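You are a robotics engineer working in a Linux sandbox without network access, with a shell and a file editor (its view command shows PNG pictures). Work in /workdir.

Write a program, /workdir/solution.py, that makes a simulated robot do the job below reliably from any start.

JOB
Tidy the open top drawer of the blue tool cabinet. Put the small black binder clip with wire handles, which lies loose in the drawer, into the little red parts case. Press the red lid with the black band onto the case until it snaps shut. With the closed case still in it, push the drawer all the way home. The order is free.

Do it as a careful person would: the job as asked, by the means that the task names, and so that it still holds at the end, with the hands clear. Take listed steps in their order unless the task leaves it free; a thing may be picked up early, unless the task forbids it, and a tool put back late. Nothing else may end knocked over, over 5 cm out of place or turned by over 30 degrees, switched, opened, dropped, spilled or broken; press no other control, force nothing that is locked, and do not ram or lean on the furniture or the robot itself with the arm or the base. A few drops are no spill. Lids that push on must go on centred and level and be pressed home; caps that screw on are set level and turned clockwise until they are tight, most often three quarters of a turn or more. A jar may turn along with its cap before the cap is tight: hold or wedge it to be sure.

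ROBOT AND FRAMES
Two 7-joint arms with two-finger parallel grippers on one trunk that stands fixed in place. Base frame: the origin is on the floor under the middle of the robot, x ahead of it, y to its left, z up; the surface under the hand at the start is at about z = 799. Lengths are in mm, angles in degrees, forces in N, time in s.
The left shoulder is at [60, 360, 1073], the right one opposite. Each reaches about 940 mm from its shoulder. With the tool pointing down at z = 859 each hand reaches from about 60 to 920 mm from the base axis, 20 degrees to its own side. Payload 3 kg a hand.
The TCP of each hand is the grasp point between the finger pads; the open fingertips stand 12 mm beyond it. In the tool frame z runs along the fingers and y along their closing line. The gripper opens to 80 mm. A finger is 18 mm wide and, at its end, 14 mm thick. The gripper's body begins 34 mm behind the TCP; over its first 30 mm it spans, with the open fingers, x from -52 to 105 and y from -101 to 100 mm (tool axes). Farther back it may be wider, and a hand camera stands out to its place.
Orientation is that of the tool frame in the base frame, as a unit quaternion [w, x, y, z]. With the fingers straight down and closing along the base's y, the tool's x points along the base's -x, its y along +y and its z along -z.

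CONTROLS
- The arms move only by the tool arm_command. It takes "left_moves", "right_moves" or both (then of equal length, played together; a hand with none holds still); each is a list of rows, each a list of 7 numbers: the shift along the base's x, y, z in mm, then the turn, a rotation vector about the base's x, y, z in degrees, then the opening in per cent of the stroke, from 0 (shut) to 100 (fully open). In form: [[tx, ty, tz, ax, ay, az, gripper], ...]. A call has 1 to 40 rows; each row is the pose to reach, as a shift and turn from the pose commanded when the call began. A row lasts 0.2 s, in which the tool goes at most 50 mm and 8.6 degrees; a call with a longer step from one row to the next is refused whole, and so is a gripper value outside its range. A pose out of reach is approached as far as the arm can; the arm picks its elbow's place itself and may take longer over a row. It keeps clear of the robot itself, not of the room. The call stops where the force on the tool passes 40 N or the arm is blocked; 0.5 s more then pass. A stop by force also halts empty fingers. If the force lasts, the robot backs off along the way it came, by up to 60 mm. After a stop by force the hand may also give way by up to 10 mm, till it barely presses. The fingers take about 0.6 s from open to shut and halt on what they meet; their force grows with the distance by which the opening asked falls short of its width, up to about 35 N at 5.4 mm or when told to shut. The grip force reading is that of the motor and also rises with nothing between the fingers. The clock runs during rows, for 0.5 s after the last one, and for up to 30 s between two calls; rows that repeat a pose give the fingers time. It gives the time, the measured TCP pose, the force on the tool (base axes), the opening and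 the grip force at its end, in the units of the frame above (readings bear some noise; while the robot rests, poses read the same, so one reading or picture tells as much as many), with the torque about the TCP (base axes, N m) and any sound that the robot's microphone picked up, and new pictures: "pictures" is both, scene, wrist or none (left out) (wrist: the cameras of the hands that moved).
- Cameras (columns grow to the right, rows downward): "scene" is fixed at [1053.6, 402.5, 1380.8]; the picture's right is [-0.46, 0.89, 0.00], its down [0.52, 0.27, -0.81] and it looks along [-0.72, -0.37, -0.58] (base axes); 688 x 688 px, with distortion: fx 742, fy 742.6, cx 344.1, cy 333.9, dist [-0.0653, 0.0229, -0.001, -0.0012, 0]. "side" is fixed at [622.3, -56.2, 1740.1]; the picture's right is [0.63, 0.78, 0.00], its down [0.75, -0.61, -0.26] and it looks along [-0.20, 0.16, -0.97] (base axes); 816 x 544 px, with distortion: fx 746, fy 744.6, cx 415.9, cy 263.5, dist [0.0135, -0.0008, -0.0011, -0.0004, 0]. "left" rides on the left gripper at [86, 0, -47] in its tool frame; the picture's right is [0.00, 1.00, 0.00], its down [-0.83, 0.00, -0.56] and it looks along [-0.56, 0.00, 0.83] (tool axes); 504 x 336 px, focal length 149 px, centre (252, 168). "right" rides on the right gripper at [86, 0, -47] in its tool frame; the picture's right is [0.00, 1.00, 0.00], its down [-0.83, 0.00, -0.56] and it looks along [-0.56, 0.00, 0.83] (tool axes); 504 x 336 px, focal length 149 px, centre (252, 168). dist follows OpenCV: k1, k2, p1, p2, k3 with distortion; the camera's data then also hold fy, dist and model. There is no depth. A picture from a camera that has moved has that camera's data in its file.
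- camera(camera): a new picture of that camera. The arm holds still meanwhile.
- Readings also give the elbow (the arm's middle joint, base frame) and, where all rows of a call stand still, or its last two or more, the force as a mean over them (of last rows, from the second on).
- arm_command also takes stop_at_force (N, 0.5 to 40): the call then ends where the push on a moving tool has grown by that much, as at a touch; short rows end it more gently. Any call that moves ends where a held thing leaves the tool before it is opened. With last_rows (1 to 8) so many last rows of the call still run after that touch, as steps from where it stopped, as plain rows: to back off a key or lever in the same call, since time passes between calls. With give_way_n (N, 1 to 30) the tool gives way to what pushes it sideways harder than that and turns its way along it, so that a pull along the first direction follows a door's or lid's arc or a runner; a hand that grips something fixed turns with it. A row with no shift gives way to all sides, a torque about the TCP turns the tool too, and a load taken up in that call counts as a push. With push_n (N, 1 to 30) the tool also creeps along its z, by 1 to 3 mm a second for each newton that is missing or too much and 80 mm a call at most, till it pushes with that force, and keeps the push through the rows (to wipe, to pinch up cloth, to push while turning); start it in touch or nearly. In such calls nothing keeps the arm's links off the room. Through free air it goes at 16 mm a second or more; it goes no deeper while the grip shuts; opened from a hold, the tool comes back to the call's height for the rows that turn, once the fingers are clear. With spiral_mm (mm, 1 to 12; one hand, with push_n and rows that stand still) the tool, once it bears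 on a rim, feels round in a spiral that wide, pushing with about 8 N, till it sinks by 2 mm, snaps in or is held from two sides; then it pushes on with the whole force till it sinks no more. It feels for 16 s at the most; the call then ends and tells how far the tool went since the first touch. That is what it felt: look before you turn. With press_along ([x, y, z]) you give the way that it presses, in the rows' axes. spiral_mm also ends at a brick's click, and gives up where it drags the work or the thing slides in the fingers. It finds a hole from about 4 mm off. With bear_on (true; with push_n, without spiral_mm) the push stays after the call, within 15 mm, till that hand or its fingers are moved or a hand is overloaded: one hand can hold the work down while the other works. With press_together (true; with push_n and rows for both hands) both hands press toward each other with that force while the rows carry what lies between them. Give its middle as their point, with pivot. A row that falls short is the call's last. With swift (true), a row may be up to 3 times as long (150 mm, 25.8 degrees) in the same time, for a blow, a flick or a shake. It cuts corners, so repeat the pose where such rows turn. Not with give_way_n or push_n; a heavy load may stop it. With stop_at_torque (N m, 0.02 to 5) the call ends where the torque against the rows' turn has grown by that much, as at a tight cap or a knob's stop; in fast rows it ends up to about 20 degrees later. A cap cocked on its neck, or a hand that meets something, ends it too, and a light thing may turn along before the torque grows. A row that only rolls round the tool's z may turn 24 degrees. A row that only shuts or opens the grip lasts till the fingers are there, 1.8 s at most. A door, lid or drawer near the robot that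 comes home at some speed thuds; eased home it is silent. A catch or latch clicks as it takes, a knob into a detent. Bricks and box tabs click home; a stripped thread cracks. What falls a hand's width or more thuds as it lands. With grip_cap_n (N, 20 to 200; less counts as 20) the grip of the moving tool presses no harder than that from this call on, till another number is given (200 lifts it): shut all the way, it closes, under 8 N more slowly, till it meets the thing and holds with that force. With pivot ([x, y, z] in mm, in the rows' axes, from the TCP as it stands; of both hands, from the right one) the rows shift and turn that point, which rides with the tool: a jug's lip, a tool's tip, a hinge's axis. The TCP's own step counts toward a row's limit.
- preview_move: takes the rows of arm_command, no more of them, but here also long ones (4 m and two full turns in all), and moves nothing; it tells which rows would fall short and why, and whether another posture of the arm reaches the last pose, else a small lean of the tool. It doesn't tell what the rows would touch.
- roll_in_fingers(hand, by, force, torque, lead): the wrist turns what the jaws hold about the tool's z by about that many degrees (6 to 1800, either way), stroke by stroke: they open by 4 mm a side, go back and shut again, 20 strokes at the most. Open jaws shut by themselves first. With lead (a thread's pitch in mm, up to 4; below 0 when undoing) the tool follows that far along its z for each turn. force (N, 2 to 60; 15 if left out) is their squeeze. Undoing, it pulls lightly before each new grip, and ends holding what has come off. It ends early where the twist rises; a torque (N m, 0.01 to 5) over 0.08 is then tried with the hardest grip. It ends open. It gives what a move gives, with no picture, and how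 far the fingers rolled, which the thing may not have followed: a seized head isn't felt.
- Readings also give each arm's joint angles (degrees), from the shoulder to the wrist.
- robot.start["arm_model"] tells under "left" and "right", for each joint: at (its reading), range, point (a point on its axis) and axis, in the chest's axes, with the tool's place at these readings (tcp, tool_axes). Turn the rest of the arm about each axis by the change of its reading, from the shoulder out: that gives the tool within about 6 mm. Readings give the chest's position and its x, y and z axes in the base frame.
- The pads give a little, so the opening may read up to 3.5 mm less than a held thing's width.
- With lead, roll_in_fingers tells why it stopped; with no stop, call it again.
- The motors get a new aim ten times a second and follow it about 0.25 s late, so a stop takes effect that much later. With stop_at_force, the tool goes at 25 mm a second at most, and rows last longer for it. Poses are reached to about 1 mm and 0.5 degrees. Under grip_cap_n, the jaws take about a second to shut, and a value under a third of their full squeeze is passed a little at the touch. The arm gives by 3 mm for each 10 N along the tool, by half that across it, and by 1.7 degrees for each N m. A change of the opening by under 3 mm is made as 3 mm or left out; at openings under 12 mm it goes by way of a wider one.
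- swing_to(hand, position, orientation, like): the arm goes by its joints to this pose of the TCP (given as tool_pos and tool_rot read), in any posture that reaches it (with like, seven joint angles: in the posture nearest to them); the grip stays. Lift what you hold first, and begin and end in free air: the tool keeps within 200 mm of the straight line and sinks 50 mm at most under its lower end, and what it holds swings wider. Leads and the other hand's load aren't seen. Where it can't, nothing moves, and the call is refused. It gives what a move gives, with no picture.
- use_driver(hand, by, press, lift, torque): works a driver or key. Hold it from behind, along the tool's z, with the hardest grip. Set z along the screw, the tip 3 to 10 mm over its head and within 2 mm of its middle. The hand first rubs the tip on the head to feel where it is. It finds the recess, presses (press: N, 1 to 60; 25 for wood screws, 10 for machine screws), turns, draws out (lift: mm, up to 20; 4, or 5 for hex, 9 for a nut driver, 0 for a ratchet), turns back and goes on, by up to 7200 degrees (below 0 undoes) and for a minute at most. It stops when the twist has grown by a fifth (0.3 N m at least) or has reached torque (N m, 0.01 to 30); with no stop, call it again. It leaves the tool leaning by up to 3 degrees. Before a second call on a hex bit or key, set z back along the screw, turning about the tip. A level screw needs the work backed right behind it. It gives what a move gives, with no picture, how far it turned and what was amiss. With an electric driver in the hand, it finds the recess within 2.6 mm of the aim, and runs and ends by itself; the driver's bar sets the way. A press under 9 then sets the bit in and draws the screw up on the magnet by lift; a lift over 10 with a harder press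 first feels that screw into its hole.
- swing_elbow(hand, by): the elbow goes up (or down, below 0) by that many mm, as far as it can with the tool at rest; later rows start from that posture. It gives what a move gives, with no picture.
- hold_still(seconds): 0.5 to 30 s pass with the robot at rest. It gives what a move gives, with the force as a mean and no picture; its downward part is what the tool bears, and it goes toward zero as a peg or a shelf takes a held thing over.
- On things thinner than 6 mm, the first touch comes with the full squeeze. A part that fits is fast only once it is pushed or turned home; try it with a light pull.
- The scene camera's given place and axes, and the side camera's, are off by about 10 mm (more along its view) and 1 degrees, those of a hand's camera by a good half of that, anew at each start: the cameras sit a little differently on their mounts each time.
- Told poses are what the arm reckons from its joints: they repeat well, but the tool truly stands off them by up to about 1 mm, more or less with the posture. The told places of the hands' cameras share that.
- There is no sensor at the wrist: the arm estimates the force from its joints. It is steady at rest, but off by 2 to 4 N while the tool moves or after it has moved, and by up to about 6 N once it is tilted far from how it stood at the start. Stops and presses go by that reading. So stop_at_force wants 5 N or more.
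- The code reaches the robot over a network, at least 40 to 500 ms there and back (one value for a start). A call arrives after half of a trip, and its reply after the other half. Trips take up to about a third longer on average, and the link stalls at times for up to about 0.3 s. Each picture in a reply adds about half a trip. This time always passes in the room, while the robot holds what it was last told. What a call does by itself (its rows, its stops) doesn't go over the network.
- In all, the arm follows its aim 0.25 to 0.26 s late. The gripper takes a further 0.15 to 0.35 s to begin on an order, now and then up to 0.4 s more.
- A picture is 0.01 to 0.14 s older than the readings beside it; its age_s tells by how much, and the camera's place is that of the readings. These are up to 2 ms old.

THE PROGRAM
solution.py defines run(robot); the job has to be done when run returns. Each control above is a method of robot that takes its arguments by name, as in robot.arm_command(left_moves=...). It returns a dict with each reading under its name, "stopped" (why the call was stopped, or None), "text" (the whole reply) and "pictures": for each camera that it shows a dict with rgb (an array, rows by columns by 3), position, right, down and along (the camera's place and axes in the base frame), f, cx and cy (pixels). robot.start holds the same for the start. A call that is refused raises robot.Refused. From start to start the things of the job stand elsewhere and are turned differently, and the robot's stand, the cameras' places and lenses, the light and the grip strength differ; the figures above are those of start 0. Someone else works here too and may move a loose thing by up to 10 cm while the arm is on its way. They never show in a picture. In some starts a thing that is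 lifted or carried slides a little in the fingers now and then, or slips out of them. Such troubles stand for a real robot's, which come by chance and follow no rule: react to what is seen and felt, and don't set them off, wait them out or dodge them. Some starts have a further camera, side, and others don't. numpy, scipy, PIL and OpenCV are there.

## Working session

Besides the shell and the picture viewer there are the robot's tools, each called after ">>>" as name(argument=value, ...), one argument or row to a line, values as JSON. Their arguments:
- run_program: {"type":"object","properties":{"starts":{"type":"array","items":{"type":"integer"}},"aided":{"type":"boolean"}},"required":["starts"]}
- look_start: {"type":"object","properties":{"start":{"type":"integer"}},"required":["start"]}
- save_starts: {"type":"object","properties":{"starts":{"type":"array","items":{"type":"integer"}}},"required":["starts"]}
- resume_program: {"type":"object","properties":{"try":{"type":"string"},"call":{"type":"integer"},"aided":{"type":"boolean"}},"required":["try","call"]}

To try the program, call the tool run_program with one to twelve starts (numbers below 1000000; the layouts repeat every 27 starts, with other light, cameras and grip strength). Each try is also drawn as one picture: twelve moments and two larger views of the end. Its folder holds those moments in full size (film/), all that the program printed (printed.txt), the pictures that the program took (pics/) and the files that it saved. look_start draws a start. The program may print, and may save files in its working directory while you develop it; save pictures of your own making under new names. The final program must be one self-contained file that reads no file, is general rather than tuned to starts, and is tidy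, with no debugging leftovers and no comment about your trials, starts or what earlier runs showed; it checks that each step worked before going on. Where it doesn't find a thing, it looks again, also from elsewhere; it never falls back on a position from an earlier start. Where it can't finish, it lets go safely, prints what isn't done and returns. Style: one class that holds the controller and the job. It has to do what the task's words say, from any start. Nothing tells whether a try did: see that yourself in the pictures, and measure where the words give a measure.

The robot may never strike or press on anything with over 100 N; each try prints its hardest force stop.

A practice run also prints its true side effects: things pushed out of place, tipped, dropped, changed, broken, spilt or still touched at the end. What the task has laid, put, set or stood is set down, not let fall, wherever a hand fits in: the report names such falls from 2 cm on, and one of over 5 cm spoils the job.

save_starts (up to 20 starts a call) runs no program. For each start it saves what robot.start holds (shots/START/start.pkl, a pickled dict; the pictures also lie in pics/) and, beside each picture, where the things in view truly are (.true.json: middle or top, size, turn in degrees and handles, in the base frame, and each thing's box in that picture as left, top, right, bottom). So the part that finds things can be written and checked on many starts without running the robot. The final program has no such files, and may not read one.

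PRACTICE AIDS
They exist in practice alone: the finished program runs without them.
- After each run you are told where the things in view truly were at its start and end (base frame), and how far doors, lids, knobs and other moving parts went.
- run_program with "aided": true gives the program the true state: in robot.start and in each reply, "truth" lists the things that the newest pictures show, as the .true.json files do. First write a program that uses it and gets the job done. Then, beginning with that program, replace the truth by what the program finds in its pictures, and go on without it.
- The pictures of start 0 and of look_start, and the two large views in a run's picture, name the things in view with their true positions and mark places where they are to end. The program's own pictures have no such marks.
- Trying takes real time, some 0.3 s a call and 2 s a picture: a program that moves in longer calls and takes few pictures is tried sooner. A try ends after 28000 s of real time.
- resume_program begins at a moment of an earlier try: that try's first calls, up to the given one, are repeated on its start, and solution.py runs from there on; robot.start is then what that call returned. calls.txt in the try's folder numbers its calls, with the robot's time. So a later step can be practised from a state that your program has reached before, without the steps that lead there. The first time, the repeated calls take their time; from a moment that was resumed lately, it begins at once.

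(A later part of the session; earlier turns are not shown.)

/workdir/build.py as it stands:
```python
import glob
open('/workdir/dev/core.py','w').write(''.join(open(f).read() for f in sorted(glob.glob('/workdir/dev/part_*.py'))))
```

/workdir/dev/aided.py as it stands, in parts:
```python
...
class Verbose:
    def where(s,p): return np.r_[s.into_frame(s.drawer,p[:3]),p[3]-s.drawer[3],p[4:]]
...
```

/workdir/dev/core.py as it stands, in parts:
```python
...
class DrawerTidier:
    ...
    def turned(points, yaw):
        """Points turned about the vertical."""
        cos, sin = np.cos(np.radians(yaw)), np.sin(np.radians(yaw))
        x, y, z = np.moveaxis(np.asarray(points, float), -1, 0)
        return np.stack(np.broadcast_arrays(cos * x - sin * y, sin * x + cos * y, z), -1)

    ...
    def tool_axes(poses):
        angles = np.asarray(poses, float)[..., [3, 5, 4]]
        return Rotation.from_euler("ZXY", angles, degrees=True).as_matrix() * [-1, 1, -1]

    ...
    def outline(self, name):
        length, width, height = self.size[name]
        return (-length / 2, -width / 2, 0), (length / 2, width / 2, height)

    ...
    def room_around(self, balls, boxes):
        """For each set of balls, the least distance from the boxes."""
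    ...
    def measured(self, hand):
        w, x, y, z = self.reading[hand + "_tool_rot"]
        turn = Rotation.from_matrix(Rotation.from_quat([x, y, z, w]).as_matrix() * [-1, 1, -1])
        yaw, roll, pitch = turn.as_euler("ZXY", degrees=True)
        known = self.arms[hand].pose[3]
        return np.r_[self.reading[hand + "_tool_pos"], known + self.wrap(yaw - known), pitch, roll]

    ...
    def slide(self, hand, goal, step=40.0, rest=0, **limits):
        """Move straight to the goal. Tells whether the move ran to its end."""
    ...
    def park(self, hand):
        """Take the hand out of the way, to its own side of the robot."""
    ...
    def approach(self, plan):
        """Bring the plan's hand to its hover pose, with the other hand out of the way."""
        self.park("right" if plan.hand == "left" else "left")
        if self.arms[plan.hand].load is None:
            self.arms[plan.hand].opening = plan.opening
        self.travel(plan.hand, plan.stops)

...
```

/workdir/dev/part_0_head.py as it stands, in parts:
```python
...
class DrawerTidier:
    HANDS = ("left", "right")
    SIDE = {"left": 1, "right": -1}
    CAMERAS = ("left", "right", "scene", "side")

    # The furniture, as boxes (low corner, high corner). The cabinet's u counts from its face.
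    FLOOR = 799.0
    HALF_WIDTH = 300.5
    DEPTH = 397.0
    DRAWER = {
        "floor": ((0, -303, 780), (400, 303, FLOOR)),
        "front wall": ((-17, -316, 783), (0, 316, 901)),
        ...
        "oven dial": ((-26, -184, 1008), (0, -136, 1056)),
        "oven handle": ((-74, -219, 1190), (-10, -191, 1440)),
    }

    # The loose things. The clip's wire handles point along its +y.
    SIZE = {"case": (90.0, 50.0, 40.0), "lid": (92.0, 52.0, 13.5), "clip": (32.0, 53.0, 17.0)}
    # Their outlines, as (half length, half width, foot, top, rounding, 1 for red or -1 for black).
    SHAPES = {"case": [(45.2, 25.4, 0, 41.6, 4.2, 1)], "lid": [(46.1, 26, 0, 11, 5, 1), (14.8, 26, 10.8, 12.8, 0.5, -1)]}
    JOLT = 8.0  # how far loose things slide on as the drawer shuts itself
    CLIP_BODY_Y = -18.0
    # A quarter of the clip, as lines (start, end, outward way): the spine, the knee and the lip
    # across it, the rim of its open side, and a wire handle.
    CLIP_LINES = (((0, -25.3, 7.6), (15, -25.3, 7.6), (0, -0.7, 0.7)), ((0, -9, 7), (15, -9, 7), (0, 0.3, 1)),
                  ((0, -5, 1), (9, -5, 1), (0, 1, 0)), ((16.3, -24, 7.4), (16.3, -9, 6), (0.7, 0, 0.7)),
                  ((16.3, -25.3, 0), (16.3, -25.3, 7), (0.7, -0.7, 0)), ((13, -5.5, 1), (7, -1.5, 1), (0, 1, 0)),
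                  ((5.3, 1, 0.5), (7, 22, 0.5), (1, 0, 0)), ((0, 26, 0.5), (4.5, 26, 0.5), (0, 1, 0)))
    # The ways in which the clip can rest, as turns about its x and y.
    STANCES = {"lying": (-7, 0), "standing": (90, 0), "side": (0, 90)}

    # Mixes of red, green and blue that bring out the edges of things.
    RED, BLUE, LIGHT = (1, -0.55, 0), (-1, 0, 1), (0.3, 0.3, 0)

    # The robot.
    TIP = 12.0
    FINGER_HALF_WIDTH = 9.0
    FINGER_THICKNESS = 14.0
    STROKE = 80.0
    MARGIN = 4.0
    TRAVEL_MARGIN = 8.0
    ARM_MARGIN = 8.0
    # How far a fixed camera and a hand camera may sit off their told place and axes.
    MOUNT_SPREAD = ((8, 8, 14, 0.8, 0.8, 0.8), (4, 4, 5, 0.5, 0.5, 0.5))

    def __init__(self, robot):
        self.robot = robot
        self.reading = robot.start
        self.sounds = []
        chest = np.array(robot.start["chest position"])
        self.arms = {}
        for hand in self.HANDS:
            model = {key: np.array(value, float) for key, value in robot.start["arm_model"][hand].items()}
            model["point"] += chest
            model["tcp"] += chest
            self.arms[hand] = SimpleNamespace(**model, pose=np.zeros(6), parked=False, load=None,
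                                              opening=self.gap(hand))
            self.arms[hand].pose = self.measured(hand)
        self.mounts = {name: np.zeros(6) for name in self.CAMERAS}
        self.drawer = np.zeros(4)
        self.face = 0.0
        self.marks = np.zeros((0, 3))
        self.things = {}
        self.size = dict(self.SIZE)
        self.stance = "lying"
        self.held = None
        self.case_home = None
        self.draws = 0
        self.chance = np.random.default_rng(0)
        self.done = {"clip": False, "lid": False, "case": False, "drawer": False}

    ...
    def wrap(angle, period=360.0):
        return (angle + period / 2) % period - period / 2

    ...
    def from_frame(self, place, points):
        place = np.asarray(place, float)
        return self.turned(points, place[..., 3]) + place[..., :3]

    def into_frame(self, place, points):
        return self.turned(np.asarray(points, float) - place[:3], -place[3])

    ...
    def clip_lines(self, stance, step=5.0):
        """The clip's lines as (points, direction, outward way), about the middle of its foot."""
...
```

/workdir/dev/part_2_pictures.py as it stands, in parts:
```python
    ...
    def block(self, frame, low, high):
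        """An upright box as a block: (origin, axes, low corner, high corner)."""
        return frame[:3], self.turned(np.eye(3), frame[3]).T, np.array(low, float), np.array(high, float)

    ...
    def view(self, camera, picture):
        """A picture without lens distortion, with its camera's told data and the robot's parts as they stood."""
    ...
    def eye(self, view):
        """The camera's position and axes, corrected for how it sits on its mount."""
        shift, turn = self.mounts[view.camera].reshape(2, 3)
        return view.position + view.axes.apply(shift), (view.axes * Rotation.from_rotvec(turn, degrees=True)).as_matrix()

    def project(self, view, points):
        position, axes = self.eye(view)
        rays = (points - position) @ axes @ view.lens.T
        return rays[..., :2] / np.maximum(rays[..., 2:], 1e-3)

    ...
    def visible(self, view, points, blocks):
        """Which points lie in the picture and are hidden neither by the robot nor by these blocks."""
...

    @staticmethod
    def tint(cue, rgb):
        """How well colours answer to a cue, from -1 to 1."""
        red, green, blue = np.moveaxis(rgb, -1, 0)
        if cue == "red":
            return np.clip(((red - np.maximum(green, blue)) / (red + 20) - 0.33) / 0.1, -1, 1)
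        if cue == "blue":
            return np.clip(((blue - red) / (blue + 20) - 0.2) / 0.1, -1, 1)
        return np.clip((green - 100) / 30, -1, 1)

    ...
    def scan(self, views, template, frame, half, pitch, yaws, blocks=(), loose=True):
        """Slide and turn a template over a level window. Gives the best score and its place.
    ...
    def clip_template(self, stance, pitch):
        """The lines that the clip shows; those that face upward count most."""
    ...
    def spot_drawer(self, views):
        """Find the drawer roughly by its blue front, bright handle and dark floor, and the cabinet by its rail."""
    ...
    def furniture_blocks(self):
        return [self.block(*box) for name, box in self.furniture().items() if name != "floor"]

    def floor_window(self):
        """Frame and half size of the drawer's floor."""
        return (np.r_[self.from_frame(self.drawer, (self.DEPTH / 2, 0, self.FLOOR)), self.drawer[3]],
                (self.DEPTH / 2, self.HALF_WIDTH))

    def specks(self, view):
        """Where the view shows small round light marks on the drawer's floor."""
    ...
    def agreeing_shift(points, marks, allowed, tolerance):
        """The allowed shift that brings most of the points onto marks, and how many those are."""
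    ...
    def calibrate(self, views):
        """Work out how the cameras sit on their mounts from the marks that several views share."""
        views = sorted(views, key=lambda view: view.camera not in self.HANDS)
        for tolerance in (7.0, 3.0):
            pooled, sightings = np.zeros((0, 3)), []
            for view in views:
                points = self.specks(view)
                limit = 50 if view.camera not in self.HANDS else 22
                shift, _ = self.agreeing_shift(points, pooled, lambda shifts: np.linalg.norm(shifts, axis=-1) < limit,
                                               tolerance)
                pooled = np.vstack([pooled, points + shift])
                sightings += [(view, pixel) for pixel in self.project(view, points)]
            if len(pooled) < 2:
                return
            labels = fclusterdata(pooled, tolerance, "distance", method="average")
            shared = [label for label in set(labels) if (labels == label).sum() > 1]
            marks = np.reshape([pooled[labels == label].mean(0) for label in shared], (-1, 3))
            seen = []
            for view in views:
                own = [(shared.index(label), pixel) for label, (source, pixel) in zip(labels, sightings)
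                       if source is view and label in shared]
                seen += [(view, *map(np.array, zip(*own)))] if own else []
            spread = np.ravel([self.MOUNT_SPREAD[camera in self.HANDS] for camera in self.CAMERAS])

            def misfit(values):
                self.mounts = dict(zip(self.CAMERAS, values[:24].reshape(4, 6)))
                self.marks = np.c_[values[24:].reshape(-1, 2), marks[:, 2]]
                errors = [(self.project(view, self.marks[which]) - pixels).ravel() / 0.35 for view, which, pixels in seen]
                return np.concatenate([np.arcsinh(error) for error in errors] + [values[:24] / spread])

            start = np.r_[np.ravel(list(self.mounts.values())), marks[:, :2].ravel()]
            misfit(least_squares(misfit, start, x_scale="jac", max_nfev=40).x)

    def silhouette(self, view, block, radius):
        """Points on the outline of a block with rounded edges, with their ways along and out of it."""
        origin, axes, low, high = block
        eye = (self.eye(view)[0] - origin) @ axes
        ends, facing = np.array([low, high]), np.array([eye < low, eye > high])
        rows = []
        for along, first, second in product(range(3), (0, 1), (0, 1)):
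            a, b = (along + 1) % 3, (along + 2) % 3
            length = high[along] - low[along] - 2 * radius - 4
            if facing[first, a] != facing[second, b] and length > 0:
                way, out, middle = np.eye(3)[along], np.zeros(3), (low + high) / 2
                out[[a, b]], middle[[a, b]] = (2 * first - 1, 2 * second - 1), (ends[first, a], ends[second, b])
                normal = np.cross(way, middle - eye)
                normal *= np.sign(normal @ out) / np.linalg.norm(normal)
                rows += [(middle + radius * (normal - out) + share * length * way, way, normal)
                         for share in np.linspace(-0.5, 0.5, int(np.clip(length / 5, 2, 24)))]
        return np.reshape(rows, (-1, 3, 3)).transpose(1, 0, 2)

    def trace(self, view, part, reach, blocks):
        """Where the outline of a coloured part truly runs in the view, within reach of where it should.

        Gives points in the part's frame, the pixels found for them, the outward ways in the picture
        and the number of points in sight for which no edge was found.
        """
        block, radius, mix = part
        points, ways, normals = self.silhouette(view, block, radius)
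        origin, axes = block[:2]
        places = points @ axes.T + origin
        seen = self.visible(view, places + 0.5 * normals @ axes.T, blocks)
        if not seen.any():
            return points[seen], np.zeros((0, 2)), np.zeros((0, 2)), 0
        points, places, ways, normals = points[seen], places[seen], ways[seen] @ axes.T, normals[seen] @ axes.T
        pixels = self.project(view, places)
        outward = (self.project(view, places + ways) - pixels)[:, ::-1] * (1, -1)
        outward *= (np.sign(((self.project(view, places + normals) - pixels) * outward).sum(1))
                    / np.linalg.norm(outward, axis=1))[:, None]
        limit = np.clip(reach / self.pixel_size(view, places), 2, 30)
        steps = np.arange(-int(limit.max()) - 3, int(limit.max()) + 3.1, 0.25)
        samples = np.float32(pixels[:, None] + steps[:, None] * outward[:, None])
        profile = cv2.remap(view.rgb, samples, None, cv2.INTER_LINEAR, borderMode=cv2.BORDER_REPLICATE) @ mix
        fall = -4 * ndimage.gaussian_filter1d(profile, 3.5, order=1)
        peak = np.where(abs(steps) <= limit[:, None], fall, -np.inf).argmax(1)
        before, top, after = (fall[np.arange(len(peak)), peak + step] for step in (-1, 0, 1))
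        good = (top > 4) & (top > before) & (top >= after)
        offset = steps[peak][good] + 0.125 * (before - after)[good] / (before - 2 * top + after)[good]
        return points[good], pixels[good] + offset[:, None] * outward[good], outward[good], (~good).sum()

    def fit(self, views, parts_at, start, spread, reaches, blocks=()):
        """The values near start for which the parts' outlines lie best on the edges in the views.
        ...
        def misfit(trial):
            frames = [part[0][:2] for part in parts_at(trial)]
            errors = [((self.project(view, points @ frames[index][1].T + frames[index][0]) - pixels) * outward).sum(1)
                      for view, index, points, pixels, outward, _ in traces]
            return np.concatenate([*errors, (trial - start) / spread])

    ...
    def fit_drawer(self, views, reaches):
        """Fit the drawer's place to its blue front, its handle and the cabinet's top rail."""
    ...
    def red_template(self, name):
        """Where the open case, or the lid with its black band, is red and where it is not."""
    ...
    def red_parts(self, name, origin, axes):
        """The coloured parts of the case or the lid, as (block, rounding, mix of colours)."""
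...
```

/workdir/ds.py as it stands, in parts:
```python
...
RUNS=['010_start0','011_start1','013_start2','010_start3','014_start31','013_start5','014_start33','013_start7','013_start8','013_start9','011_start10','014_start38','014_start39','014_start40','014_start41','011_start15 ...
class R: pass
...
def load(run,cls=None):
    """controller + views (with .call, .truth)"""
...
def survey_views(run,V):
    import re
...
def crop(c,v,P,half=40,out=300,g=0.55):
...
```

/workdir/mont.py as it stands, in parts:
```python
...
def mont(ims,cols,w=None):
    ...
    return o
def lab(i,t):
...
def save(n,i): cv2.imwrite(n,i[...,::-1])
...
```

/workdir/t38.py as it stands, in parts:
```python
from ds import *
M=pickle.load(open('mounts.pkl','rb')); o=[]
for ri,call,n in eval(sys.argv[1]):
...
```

View /workdir/viz/a.png

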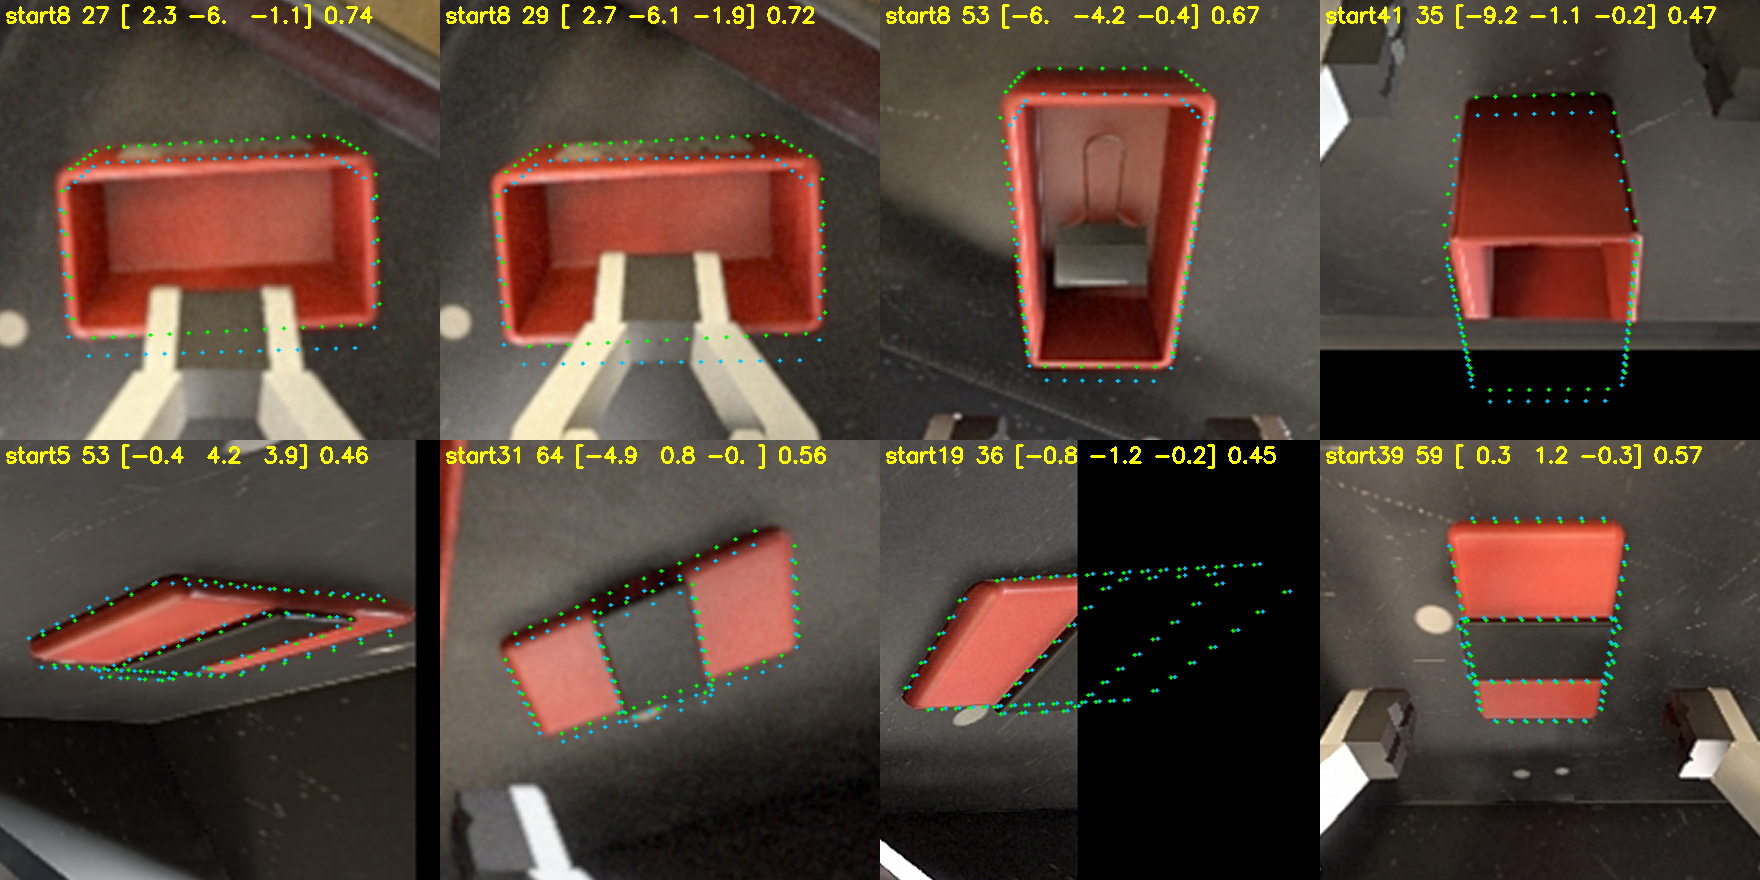

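```bash
cd /workdir && python3 - <<'E'
p='dev/part_2_pictures.py'; s=open(p).read()
s=s.replace('''        profile = cv2.remap(view.rgb, samples, None, cv2.INTER_LINEAR, borderMode=cv2.BORDER_REPLICATE) @ mix
''','''        colours = cv2.remap(view.rgb, samples, None, cv2.INTER_LINEAR, borderMode=cv2.BORDER_REPLICATE)
        profile = self.PROF(colours, np.array(mix), reach)
''').replace("    def silhouette(self","    PROF = staticmethod(lambda c, m, r: c @ m)\n\n    def silhouette(self")
open(p,'w').write(s)
E
python3 build.py; cat > t37.py <<'E'
from ds import *
from multiprocessing import Pool
cv2.setNumThreads(1)
M=pickle.load(open('mounts.pkl','rb'))
lin=lambda c,m,r:c@m
z=lambda m:np.array([1,-1,0])*m[0]
logc=lambda c,m,r:80*np.log(c+15)@z(m) if r>3 else c@m
logall=lambda c,m,r:80*np.log(c+15)@z(m)
sq=lambda c,m,r:22*np.sqrt(c+10)@z(m) if r>3 else c@m
sqall=lambda c,m,r:22*np.sqrt(c+10)@z(m)
VAR=[('lin',lin,(10,5,2)),('lin',lin,(5,2)),('logc',logc,(10,5,2)),('logc',logc,(5,2)),('logall',logall,(5,2)),('sq',sq,(5,2)),('sqall',sqall,(5,2))]
def job(run):
    c,V=load(run); S=survey_views(run,V)
    c.mounts,c.marks=M[run]; out=[]; rng=np.random.default_rng(0)
    for v in [v for v in V if v.call<80]:
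        T=v.truth
        if v.camera not in c.HANDS: continue
        c.drawer=T['drawer']; c.face=T['face']
        for n,o in (('case','lid'),('lid','case')):
            p=T[n].copy()
            if p[2]>801 or np.linalg.norm(v.position-p[:3])>220 or T['lid'][2]>801 or T['clip'][2]>820: continue
            p[2]=799; B=c.furniture_blocks()+[c.block(T[o],*c.outline(o))]
            q0=p+np.r_[rng.normal(0,1.5,2),0,rng.normal(0,1.5)]; Q=[p+np.r_[c.turned((d,0,0),rng.uniform(0,360)),rng.normal(0,4)] for d in (10,30)]; r=[]
            for _,c.PROF,re in VAR:
                f=lambda q:c.fit([v],lambda x:c.red_parts(n,*c.block(np.r_[x[:2],799,x[2]],0,0)[:2]),q[[0,1,3]],(5,5,4),re,B)
                x,h=f(q0)
                if len(h)<25: break
                w=[]
                for q in Q:
                    x2,h2=f(q); w.append(h2.mean() if len(h2)>=12 and abs(x2-x).max()>4 else 0)
                r.append((n=='lid',np.linalg.norm(v.position-p[:3]),len(h),h.mean(),*(x[:2]-p[:2]),x[2]-p[3],*w,RUNS.index(run),v.call))
            else: out.append(r)
    return out
with Pool(2) as p: R=np.array(sum(p.map(job,RUNS),[]))
np.set_printoptions(precision=2)
for k in (0,1):
  for i,va in enumerate(VAR):
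    r=R[R[:,0,0]==k,i]; print(k,va[0],va[2],len(r),'support',np.percentile(r[:,3],[0,2,10,50]),'err',np.percentile(np.hypot(r[:,4],r[:,5]),[50,90,98,100]),'yaw',np.percentile(abs(r[:,6]),[50,90,98,100]),'wrong',np.percentile(r[:,7],[90,100]),np.percentile(r[:,8],[90,100]))
E
time python3 t37.py
```

```text
0 lin (10, 5, 2) 166 support [0.53 0.6  0.81 1.  ] err [0.7  1.81 4.76 7.31] yaw [ 0.57  0.87  1.63 10.49] wrong [0. 1.] [0.46 0.79]
0 lin (5, 2) 166 support [0.52 0.6  0.84 1.  ] err [0.69 1.72 2.33 2.83] yaw [0.56 0.81 1.52 1.7 ] wrong [0.59 0.77] [0.37 0.74]
0 logc (10, 5, 2) 166 support [0.16 0.16 0.41 0.87] err [1.23 2.22 3.64 6.03] yaw [0.6  1.06 5.57 6.12] wrong [0.16 0.81] [0.44 0.7 ]
0 logc (5, 2) 166 support [0.07 0.14 0.38 0.87] err [1.11 2.15 3.11 4.95] yaw [0.52 1.05 1.99 6.11] wrong [0.48 0.69] [0.28 0.7 ]
0 logall (5, 2) 166 support [0.35 0.41 0.5  0.61] err [2.06 3.59 4.21 4.96] yaw [0.74 1.98 3.68 4.33] wrong [0.54 0.83] [0.26 0.7 ]
0 sq (5, 2) 166 support [0.16 0.25 0.5  0.95] err [0.9  2.06 2.93 4.97] yaw [0.54 1.17 2.58 6.14] wrong [0.51 0.71] [0.34 0.7 ]
0 sqall (5, 2) 166 support [0.4  0.47 0.5  0.69] err [1.51 2.68 3.44 4.56] yaw [0.72 1.99 3.23 3.72] wrong [0.5  0.71] [0.28 0.63]
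1 lin (10, 5, 2) 119 support [0.48 0.54 0.69 0.79] err [1.13 2.27 2.53 5.04] yaw [0.11 0.32 0.39 0.74] wrong [0.   0.71] [0.23 0.4 ]
1 lin (5, 2) 119 support [0.51 0.55 0.7  0.79] err [1.09 2.18 2.49 2.6 ] yaw [0.12 0.32 0.59 2.23] wrong [0.4  0.55] [0.19 0.35]
1 logc (10, 5, 2) 119 support [0.49 0.55 0.7  0.79] err [1.1  2.26 2.52 2.59] yaw [0.13 0.3  0.51 0.78] wrong [0.   0.27] [0.23 0.46]
1 logc (5, 2) 119 support [0.49 0.54 0.68 0.79] err [1.1  2.23 2.52 2.59] yaw [0.13 0.33 0.67 2.52] wrong [0.4 0.5] [0.2  0.35]
1 logall (5, 2) 119 support [0.27 0.3  0.37 0.47] err [1.3  2.57 3.15 4.28] yaw [0.28 0.82 1.51 2.49] wrong [0.29 0.46] [0.16 0.23]
1 sq (5, 2) 119 support [0.48 0.51 0.7  0.79] err [1.09 2.24 2.51 2.6 ] yaw [0.13 0.32 0.72 2.79] wrong [0.41 0.45] [0.19 0.38]
1 sqall (5, 2) 119 support [0.23 0.44 0.53 0.63] err [1.01 2.26 2.98 3.59] yaw [0.17 0.44 0.7  0.97] wrong [0.39 0.49] [0.18 0.29]
real	0m38.481s
user	1m8.032s
sys	0m0.713s
```

```bash
cd /workdir && python3 - <<'E'
p='dev/part_2_pictures.py'; s=open(p).read()
s=s.replace('''        colours = cv2.remap(view.rgb, samples, None, cv2.INTER_LINEAR, borderMode=cv2.BORDER_REPLICATE)
        profile = self.PROF(colours, np.array(mix), reach)
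''','''        profile = cv2.remap(view.rgb, samples, None, cv2.INTER_LINEAR, borderMode=cv2.BORDER_REPLICATE) @ mix
''').replace("    PROF = staticmethod(lambda c, m, r: c @ m)\n\n","")
open(p,'w').write(s)
E
python3 build.py; cat > t39.py <<'E'
# lid in hand + case from the hover view
from ds import *
M=pickle.load(open('mounts.pkl','rb')); o=[]
for run in RUNS:
    c,V=load(run); c.mounts,c.marks=M[run]
    for i,v in enumerate(V):
        T=v.truth
        if v.camera not in c.HANDS or T['lid'][2]<850: continue
        c.reading=v.reading; c.drawer=T['drawer']; c.face=T['face']; pose=c.measured(v.camera); tool=c.tool_axes(pose)
        L=T['lid']; yaw=pose[3]; pit=T['lidT']['tilt']
        def lid_at(x): return L[:3]+c.turned(x[:3],yaw), Rotation.from_euler('ZY',[yaw+x[4],x[3]],degrees=True).as_matrix()
        x,h=c.fit([v],lambda x:c.red_parts('lid',*lid_at(x)),np.zeros(5),(4,1,3,3,.5),(5,2),c.furniture_blocks())
        B=c.furniture_blocks()+[(*lid_at(x),np.array([-47,-27,0]),np.array([47,27,13]))]
        p=T['case'].copy(); p[2]=799
        pa=lambda x:c.red_parts('case',*c.block(np.r_[x[:2],799,x[2]],0,0)[:2])
        y,g=c.fit([v],pa,p[[0,1,3]]+[1,-1,0],(4,4,1),(5,2),B)
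        e=c.turned(np.r_[y[:2]-p[:2],0],-yaw)[:2]
        print(run,v.call,'pitch %.0f tilt %d'%(pose[4],pit),'lid',x,len(h),h.mean().round(2),'case',e,(y[2]-p[3]).round(1),len(g),g.mean().round(2),'rel',x[:2]-e)
        im,f=crop(c,v,p[:3]+[0,0,50],70,360,0.8)
        for part,bl in [(q,[]) for q in c.red_parts('lid',*lid_at(x))]+[(pa(y)[0],B)]:
            P=c.silhouette(v,*part[:2])[0]@part[0][1].T+part[0][0]
            for q in f(P[c.visible(v,P,bl)]): cv2.circle(im,tuple((q*16).round().astype(int)),24,(0,255,0) if bl else (0,200,255),-1,cv2.LINE_AA,4)
        o.append(lab(im,run[4:]))
save('viz/a.png',mont(o[:10],5))
E
python3 t39.py
```

```text
010_start0 62 pitch 0 tilt 0 lid [ 2.3  0.4 -1.3  0.7 -0.1] 47 0.74 case [1.5 0.6] 0.2 21 0.9 rel [ 0.8 -0.2]
011_start1 78 pitch -0 tilt 0 lid [-1.1 -0.1  0.1  0.2 -0.1] 49 0.9 case [ 0.1 -0.2] -0.1 21 1.0 rel [-1.2  0.1]
013_start2 60 pitch 0 tilt 0 lid [0.9 0.2 0.2 0.5 0.2] 48 0.77 case [1.5 0.3] 0.0 21 1.0 rel [-0.6 -0.2]
010_start3 61 pitch -0 tilt 0 lid [-0.8 -2.3 -0.4  0.3  0. ] 51 0.84 case [ 0.3 -2.4] -0.1 23 1.0 rel [-1.2  0. ]
014_start31 73 pitch -0 tilt 0 lid [-0.8  0.1  0.4  0.3 -0.5] 50 0.96 case [-0.1  0.4] -0.1 21 1.0 rel [-0.8 -0.2]
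013_start5 77 pitch -0 tilt 0 lid [ 0.   0.5  0.2  0.4 -0.1] 49 0.9 case [ 0.8 -0.1] 0.0 21 0.95 rel [-0.8  0.6]
014_start33 53 pitch -10 tilt 0 lid [-1.   0.   0.7 -0.1  0.5] 50 0.92 case [-0.8  1.1] 0.3 25 0.8 rel [-0.2 -1.1]
013_start8 66 pitch 0 tilt 0 lid [-1.5  0.9  0.7  0.4 -0.2] 49 0.94 case [-0.3 -0.5] -1.0 21 1.0 rel [-1.2  1.3]
013_start9 89 pitch -0 tilt 0 lid [-0.6  0.1  0.8  0.1 -0.2] 50 0.84 case [0.3 0.3] 0.2 23 1.0 rel [-0.9 -0.2]
011_start10 60 pitch -10 tilt 0 lid [ 0.3  1.4 -0.2  0.4 -0.1] 47 0.89 case [0.2 1.3] -0.3 25 0.8 rel [0.1 0.1]
014_start39 64 pitch 0 tilt 0 lid [-0.2 -0.7 -0.8  0.6 -0.1] 49 0.94 case [-0.3 -0.5] -0.0 21 1.0 rel [ 0.2 -0.1]
014_start41 54 pitch -0 tilt 0 lid [ 0.5  0.6 -0.1  0.5  0. ] 48 0.92 case [1.7 1.2] 0.3 21 1.0 rel [-1.3 -0.6]
011_start15 79 pitch 0 tilt 0 lid [ 0.5 -0.1 -0.6  0.6 -0.3] 47 0.81 case [0.5 0.2] -0.1 23 1.0 rel [ 0.1 -0.2]
014_start43 68 pitch -10 tilt 0 lid [-0.3 -1.3 -0.1  0.5  0.1] 48 0.77 case [-0.1 -1.2] 0.1 27 1.0 rel [-0.2 -0.1]
013_start17 98 pitch 0 tilt 0 lid [ 0.9  1.6 -1.2  0.4  0.2] 47 0.91 case [2.1 1.1] -0.1 21 0.9 rel [-1.2  0.5]
014_start45 49 pitch 0 tilt 0 lid [-1.3 -1.9  1.4  0.7 -0.1] 49 0.94 case [ 0.  -1.5] -0.3 21 1.0 rel [-1.3 -0.3]
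011_start19 65 pitch -0 tilt 0 lid [-0.8 -0.1 -0.9  0.3  0. ] 50 0.76 case [-0.4 -0.5] -0.1 23 1.0 rel [-0.3  0.4]
```

View /workdir/viz/a.png

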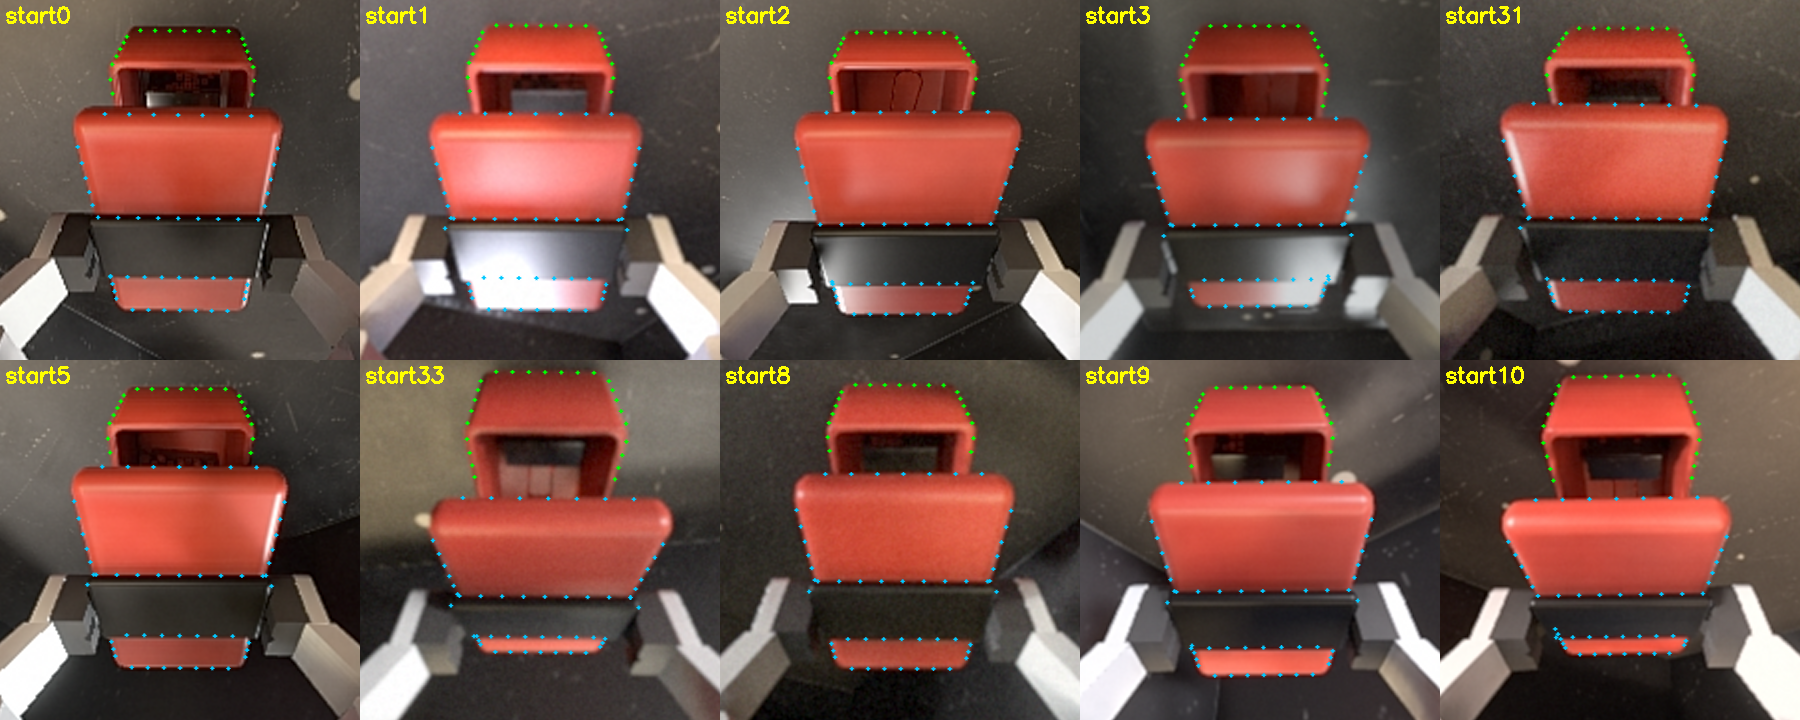

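```bash
cd /workdir && cat > dev/part_2_see.py <<'E'
    # ------------------------------------------------------------------ looking

    def look(self, camera):
        """A new view. If it shows that the drawer has slid, the drawer and all in it are moved along."""
        view = self.view(camera, self.robot.camera(camera=camera)["pictures"][camera])
        axis, across = self.turned(np.eye(3)[:2], self.drawer[3])
        shift, count = self.agreeing_shift(self.marks, self.specks(view),
                                           lambda shifts: (abs(shifts @ across) < 2) & (abs(shifts @ axis) < 80), 2.0)
        if count >= 4 and abs(shift @ axis) > 4:
            shift = np.r_[axis * (shift @ axis), 0]
            self.drawer, self.marks, self.face = self.drawer + shift, self.marks + shift[:3], self.face - shift[:3] @ axis
            self.things = {name: place + shift for name, place in self.things.items()}
        return view

    def look_around(self):
        """New views from the fixed cameras and from the hands that are at work."""
        return [self.look(camera) for camera in self.robot.start["pictures"]
                if camera not in self.HANDS or not self.arms[camera].parked]

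    def tour(self):
        """Views of all parts of the drawer, from one hand and then from the other."""
        for hand, side in self.SIDE.items():
            self.park(self.OTHER[hand])
            for v, z, yaw, pitch in self.VIEWPOINTS:
                options = [SimpleNamespace(
                    pose=np.r_[self.from_frame(self.drawer, (self.face / 2 + du, side * v + dv, z)),
                               self.drawer[3] + side * yaw + turn, pitch + nod, 0],
                    opening=self.STROKE, cost=(abs(du) + abs(dv)) / 4 + abs(turn) / 2 + abs(nod) / 2)
                    for du, dv, turn, nod in product((0, -40), (0, -60, 60, -120, 120), (0, -30, 30, -60, 60), (0, -15))]
                plan = self.best(options, hands=(hand,), tries=12)
                if plan is not None:
                    self.approach(plan)
                    yield self.look(hand)

    def close_views(self, point, count, slant):
        """Near views of a point from different sides, at about this angle from the vertical."""
        views, furniture = [], [box for name, box in self.furniture().items() if name != "floor"]
        for _ in range(count):
            options = []
            for yaw, pitch, spot in product(range(0, 360, 20), (0, 20, -15), product((0, 45, 90), [0], (85, 120))):
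                pose = np.r_[point, self.drawer[3] + yaw, pitch, 0]
                pose[:3] -= self.tool_axes(pose) @ spot
                ray = self.tool_axes(pose) @ np.subtract(self.HAND_CAMERA, spot)
                sight = np.c_[point + np.outer(np.linspace(0.25, 1, 12), ray), np.zeros(12)]
                if pose[2] > self.FLOOR + 75 and self.room_around(sight[None], furniture)[0] > 10:
                    alike = sum(max(slant + 22 - self.angle(ray, view.position - point), 0) for view in views)
                    cost = abs(self.angle(ray, (0, 0, 1)) - slant) + 2 * alike + np.linalg.norm(ray) / 5 + abs(pitch) / 4
                    options.append(SimpleNamespace(pose=pose, opening=self.STROKE, cost=cost + self.chance.uniform(0, 6)))
            plan = self.best(options)
            if plan is not None:
                self.approach(plan)
                views.append(self.look(plan.hand))
        return views

    def screens(self, name):
        """Blocks that may hide a thing: the furniture, the other red thing and whatever is held."""
        blocks = [self.block(place, *self.outline(other)) for other, place in self.things.items()
                  if other not in (name, "clip")]
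        for hand, arm in self.arms.items():
            if arm.load is not None:
                pose = self.measured(hand)
                blocks.append((pose[:3], self.tool_axes(pose), arm.load[:, :3].min(0) - 2, arm.load[:, :3].max(0) + 2))
        return self.furniture_blocks() + blocks

    def fit_red(self, name, views, place):
        """Fit the case or the lid near a place. Gives the place and which points of the outline agree."""
        shape, level = ("lid", self.RIM) if name == "case" and self.done["lid"] else (name, 0)

        def parts_at(values):
            return self.red_parts(shape, *self.block(np.r_[values[:2], place[2] + level, values[2]], 0, 0)[:2])

        blocks = self.screens(name) if place[2] == self.FLOOR else self.furniture_blocks()
        values, agreeing = self.fit(views, parts_at, place[[0, 1, 3]], (5, 5, 2), (5, 4, 2), blocks)
        return np.r_[values[:2], place[2], values[2]], agreeing

    def locate_red(self, name, views, expected=None):
        """The likeliest place of the case or the lid, and the share of its outline that the views bear out."""
        shape, levels = ("lid", [self.RIM]) if self.done["lid"] else (name, [0, self.RIM] if name == "lid" else [0])
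        frame, half = self.floor_window()
        starts = [] if expected is None else [(expected, 0.1)]
        for level in levels:
            blocks = self.furniture_blocks() if level else self.screens(name)
            score, place = self.scan(views, self.red_template(shape), frame + (0, 0, level, 0), half, 4, range(0, 180, 8), blocks)
            if score > 0.55:
                place = self.scan(views, self.red_template(shape), place, (6, 6), 1.5, range(-6, 7, 2), blocks)[1]
                starts.append((place - (0, 0, level * self.done["lid"], 0), 0))
        best = (0, None)
        for start, favour in starts:
            place, agreeing = self.fit_red(name, views, start)
            best = max(best, (agreeing.sum() / (len(agreeing) + 4) + favour, place), key=lambda entry: entry[0])
        return best

    def locate_clip(self, views, frame, half, stance, yaws=range(0, 360, 10), loose=True):
        """The score and the place of the clip's best match in a window, for one stance."""
        blocks = self.screens("clip") if loose else self.furniture_blocks() + self.case_walls()
        _, place = self.scan(views, self.clip_template(stance, 2), frame, half, 2, yaws, blocks, loose)
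        return self.scan(views, self.clip_template(stance, 1), place, (4, 4), 1, range(-8, 9, 2), blocks, loose)

    def case_walls(self):
        low, high = self.outline("case")
        return [self.block(self.things["case"], np.where(np.arange(3) == axis, side, low),
                           np.where(np.arange(3) == axis, side, high))
                for axis in (0, 1) for side in (low[axis], high[axis])]

    def examine_clip(self, views, frame, half, loose=True):
        """The score, place and stance of the clip's best match in a window."""
        return max(((*self.locate_clip(views, frame, half, stance, loose=loose), stance) for stance in self.STANCES),
                   key=lambda match: match[0])

    def sight(self, name, views):
        """Pick out a thing in the views and make sure of it from close by. Tells whether it is known now."""
        if name == "clip":
            score, place = self.locate_clip(views, *self.floor_window(), "lying")
            if score < 0.14:
                return False
            views[:] = self.close_views(place[:3] + (0, 0, 8), 3, 33)
            score, place, self.stance = self.examine_clip(views, np.r_[place[:3], self.drawer[3]], (40, 40))
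            self.size["clip"] = np.ptp(np.vstack([points for points, *_ in self.clip_lines(self.stance, 1)]), axis=0)
        else:
            score, place = self.locate_red(name, views)
            if place is None:
                return False
            views[:] = self.close_views(place[:3] + (0, 0, self.size[name][2]), 1, 8) or views
            score, place = self.locate_red(name, views, place)
        if score > self.SURE[name]:
            self.things[name] = place
        return name in self.things

    def find(self, name, views=None):
        """Search for a thing, from more and more places."""
        views = list(views or self.look_around())
        further = self.tour()
        while not self.sight(name, views):
            views.append(next(further, None))
            if views[-1] is None:
                raise RuntimeError(f"the {name} is nowhere to be seen")

    def doubt(self, name):
        """Forget where a thing is, unless it has been doubted at this very place and found there again."""
        if name not in self.doubted or abs(self.doubted[name] - self.things[name])[:2].max() > 4:
            self.doubted[name] = self.things.pop(name)
            raise RuntimeError(f"the {name} is no longer where it was")

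    def check_red_things(self, views, names=("case", "lid")):
        for name in set(names) & set(self.things):
            agreeing = self.fit_red(name, views, self.things[name])[1]
            if len(agreeing) > 30 and agreeing.mean() < 0.35:
                self.doubt(name)

    def confirm(self, name, view):
        """Where a thing stands in a new view; a setback if it, or a thing near it, has gone."""
        expected = self.things[name]
        if name == "clip":
            score, place = self.locate_clip([view], expected, (10, 10), self.stance, (-10, 0, 10))
            rival = self.locate_clip([view], np.r_[expected[:3], self.drawer[3]], (110, 110), self.stance)[0]
            seen = score > max(0.8 * self.SURE[name], 0.75 * rival)
        else:
            score, place = self.locate_red(name, [view], expected)
            seen = score > self.SURE[name]
        if seen:
            self.things[name] = place
        else:
            self.doubt(name)
        self.check_red_things([view], {"case", "lid"} - {name})
        return self.things[name]

    def look_into_case(self):
        """See whether the clip is in the case, and whether it lies flat there."""
        inside = self.things["case"] + (0, 0, 3, 0)
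        views = self.close_views(inside[:3] + (0, 0, 20), 2, 12)
        if views:
            inside = self.confirm("case", views[-1]) + (0, 0, 3, 0)
        body = [("grey", 1, list(product((-9, 0, 9), (-5, 5), [12])))]
        blocks = self.furniture_blocks() + self.case_walls()
        if self.scan(views, body, inside, (33, 8), 2, (0, 90), blocks)[0] > 0.2:
            flat = self.examine_clip(views, inside, (30, 10), loose=False)[2] == "lying"
            self.stance = "lying" if flat else "jammed"
            self.done["clip"] = flat

    def seat_pose(self, view, hand, grip, place):
        """The pose that sets the lid, as it now sits in the fingers, squarely on the case."""
        pose = self.measured(hand)
        tool = self.tool_axes(pose)
        offset = (place[:3] - grip.pose[:3]) @ self.tool_axes(grip.pose)

        def parts_at(values):
            axes = Rotation.from_euler("ZY", (pose[3] + values[4], pose[4] - grip.pose[4] + values[3]), degrees=True)
            return self.red_parts("lid", pose[:3] + tool @ (offset + values[:3]), axes.as_matrix())

        fits = [self.fit([view], parts_at, np.zeros(5), (4, 1, 3, 3, 0.5), reaches, self.furniture_blocks())
                for reaches in ((4, 2), (14, 8, 4, 2))]
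        values, agreeing = max(fits, key=lambda fit: fit[1].sum())
        if agreeing.sum() < 0.5 * len(agreeing) or abs(values[3]) > 15:
            raise RuntimeError("the lid sits askew in the fingers")
        case = self.things["case"]
        seat = np.r_[case[:3] + (0, 0, self.RIM), pose[3] + self.wrap(case[3] - pose[3] - values[4], 180),
                     grip.pose[4] - values[3], 0]
        seat[:3] -= self.tool_axes(seat) @ (offset + values[:3])
        return seat

    def find_drawer(self, views):
        """Find the drawer in the views, or else in new ones from hands drawn back and turned."""
        for turn in (45, -90, None):
            self.spot_drawer(views)
            self.calibrate(views)
            if self.spot_drawer(views) > 0.25:
                self.fit_drawer(views, (15, 8, 4))
                return
            if turn is not None:
                for hand, arm in self.arms.items():
                    self.slide(hand, arm.pose + (-40, 0, 0, turn, 0, 0), stop_at_force=8)
                views += self.look_around()
        raise RuntimeError("the drawer is nowhere to be seen")

    def survey(self):
        """Measure the drawer, the cameras and the things, and note where the case stands at first."""
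        views = [self.view(camera, picture) for camera, picture in self.robot.start["pictures"].items()]
        self.find_drawer(views)
        first = len(views)
        views += self.tour()
        self.marks = self.calibrate(views)
        self.fit_drawer(views, (8, 4))
        for count in range(first, len(views) + 1):
            score, place = self.locate_red("case", views[:count])
            if score > 0.45:
                self.case_home = np.r_[self.into_frame(self.drawer, place[:3]), place[3] - self.drawer[3]]
                break
        for name in ("lid", "case", "clip"):
            self.find(name, views)

E
python3 - <<'E'
p='/workdir/dev/part_2_pictures.py'; s=open(p).read()
s=s.replace('''        if cue == "blue":
''','''        if cue == "grey":
            return np.clip((0.2 - (red - green) / (red + 20)) / 0.08, -1, 1)
        if cue == "blue":
''')
s=s.replace('''            if len(pooled) < 2:
                return
''','''            if len(pooled) < 2:
                return pooled
''')
s=s.replace('''                self.marks = np.c_[values[24:].reshape(-1, 2), marks[:, 2]]
                errors = [(self.project(view, self.marks[which])''','''                marks[:, :2] = values[24:].reshape(-1, 2)
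                errors = [(self.project(view, marks[which])''')
s=s.replace('''            misfit(least_squares(misfit, start, x_scale="jac", max_nfev=40).x)
''','''            misfit(least_squares(misfit, start, x_scale="jac", max_nfev=40).x)
        return marks
''').replace('''from the marks that several views share."""''','''from the marks that several views share. Gives those."""''')
open(p,'w').write(s)
p='/workdir/dev/part_0_head.py'; s=open(p).read()
s=s.replace('''    CAMERAS = (''','''    OTHER = {"left": "right", "right": "left"}
    CAMERAS = (''')
s=s.replace('''    JOLT = 8.0''','''    RIM = 40.0  # the height of the lid's foot on the case
    JOLT = 8.0''')
s=s.replace('''
    # The robot.
''','''    # The scores from which a thing counts as seen.
    SURE = {"case": 0.55, "lid": 0.55, "clip": 0.2}
    # Where the left hand looks over the drawer from, as (v, z, yaw, pitch); the right one mirrors it.
    VIEWPOINTS = ((130, 1010, 0, 20), (200, 930, 80, 15), (40, 930, 60, 10), (110, 930, -80, 15), (0, 990, -50, 0))

    # The robot.
    HAND_CAMERA = (86, 0, -47)
''')
s=s.replace('''        self.things = {}
''','''        self.things = {}
        self.doubted = {}
''')
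s=s.replace('''    @staticmethod
    def turned(''','''    @staticmethod
    def angle(first, second):
        return np.degrees(np.arctan2(np.linalg.norm(np.cross(first, second)), np.dot(first, second)))

    @staticmethod
    def turned(''')
open(p,'w').write(s)
E
```

```text
(no output)
```

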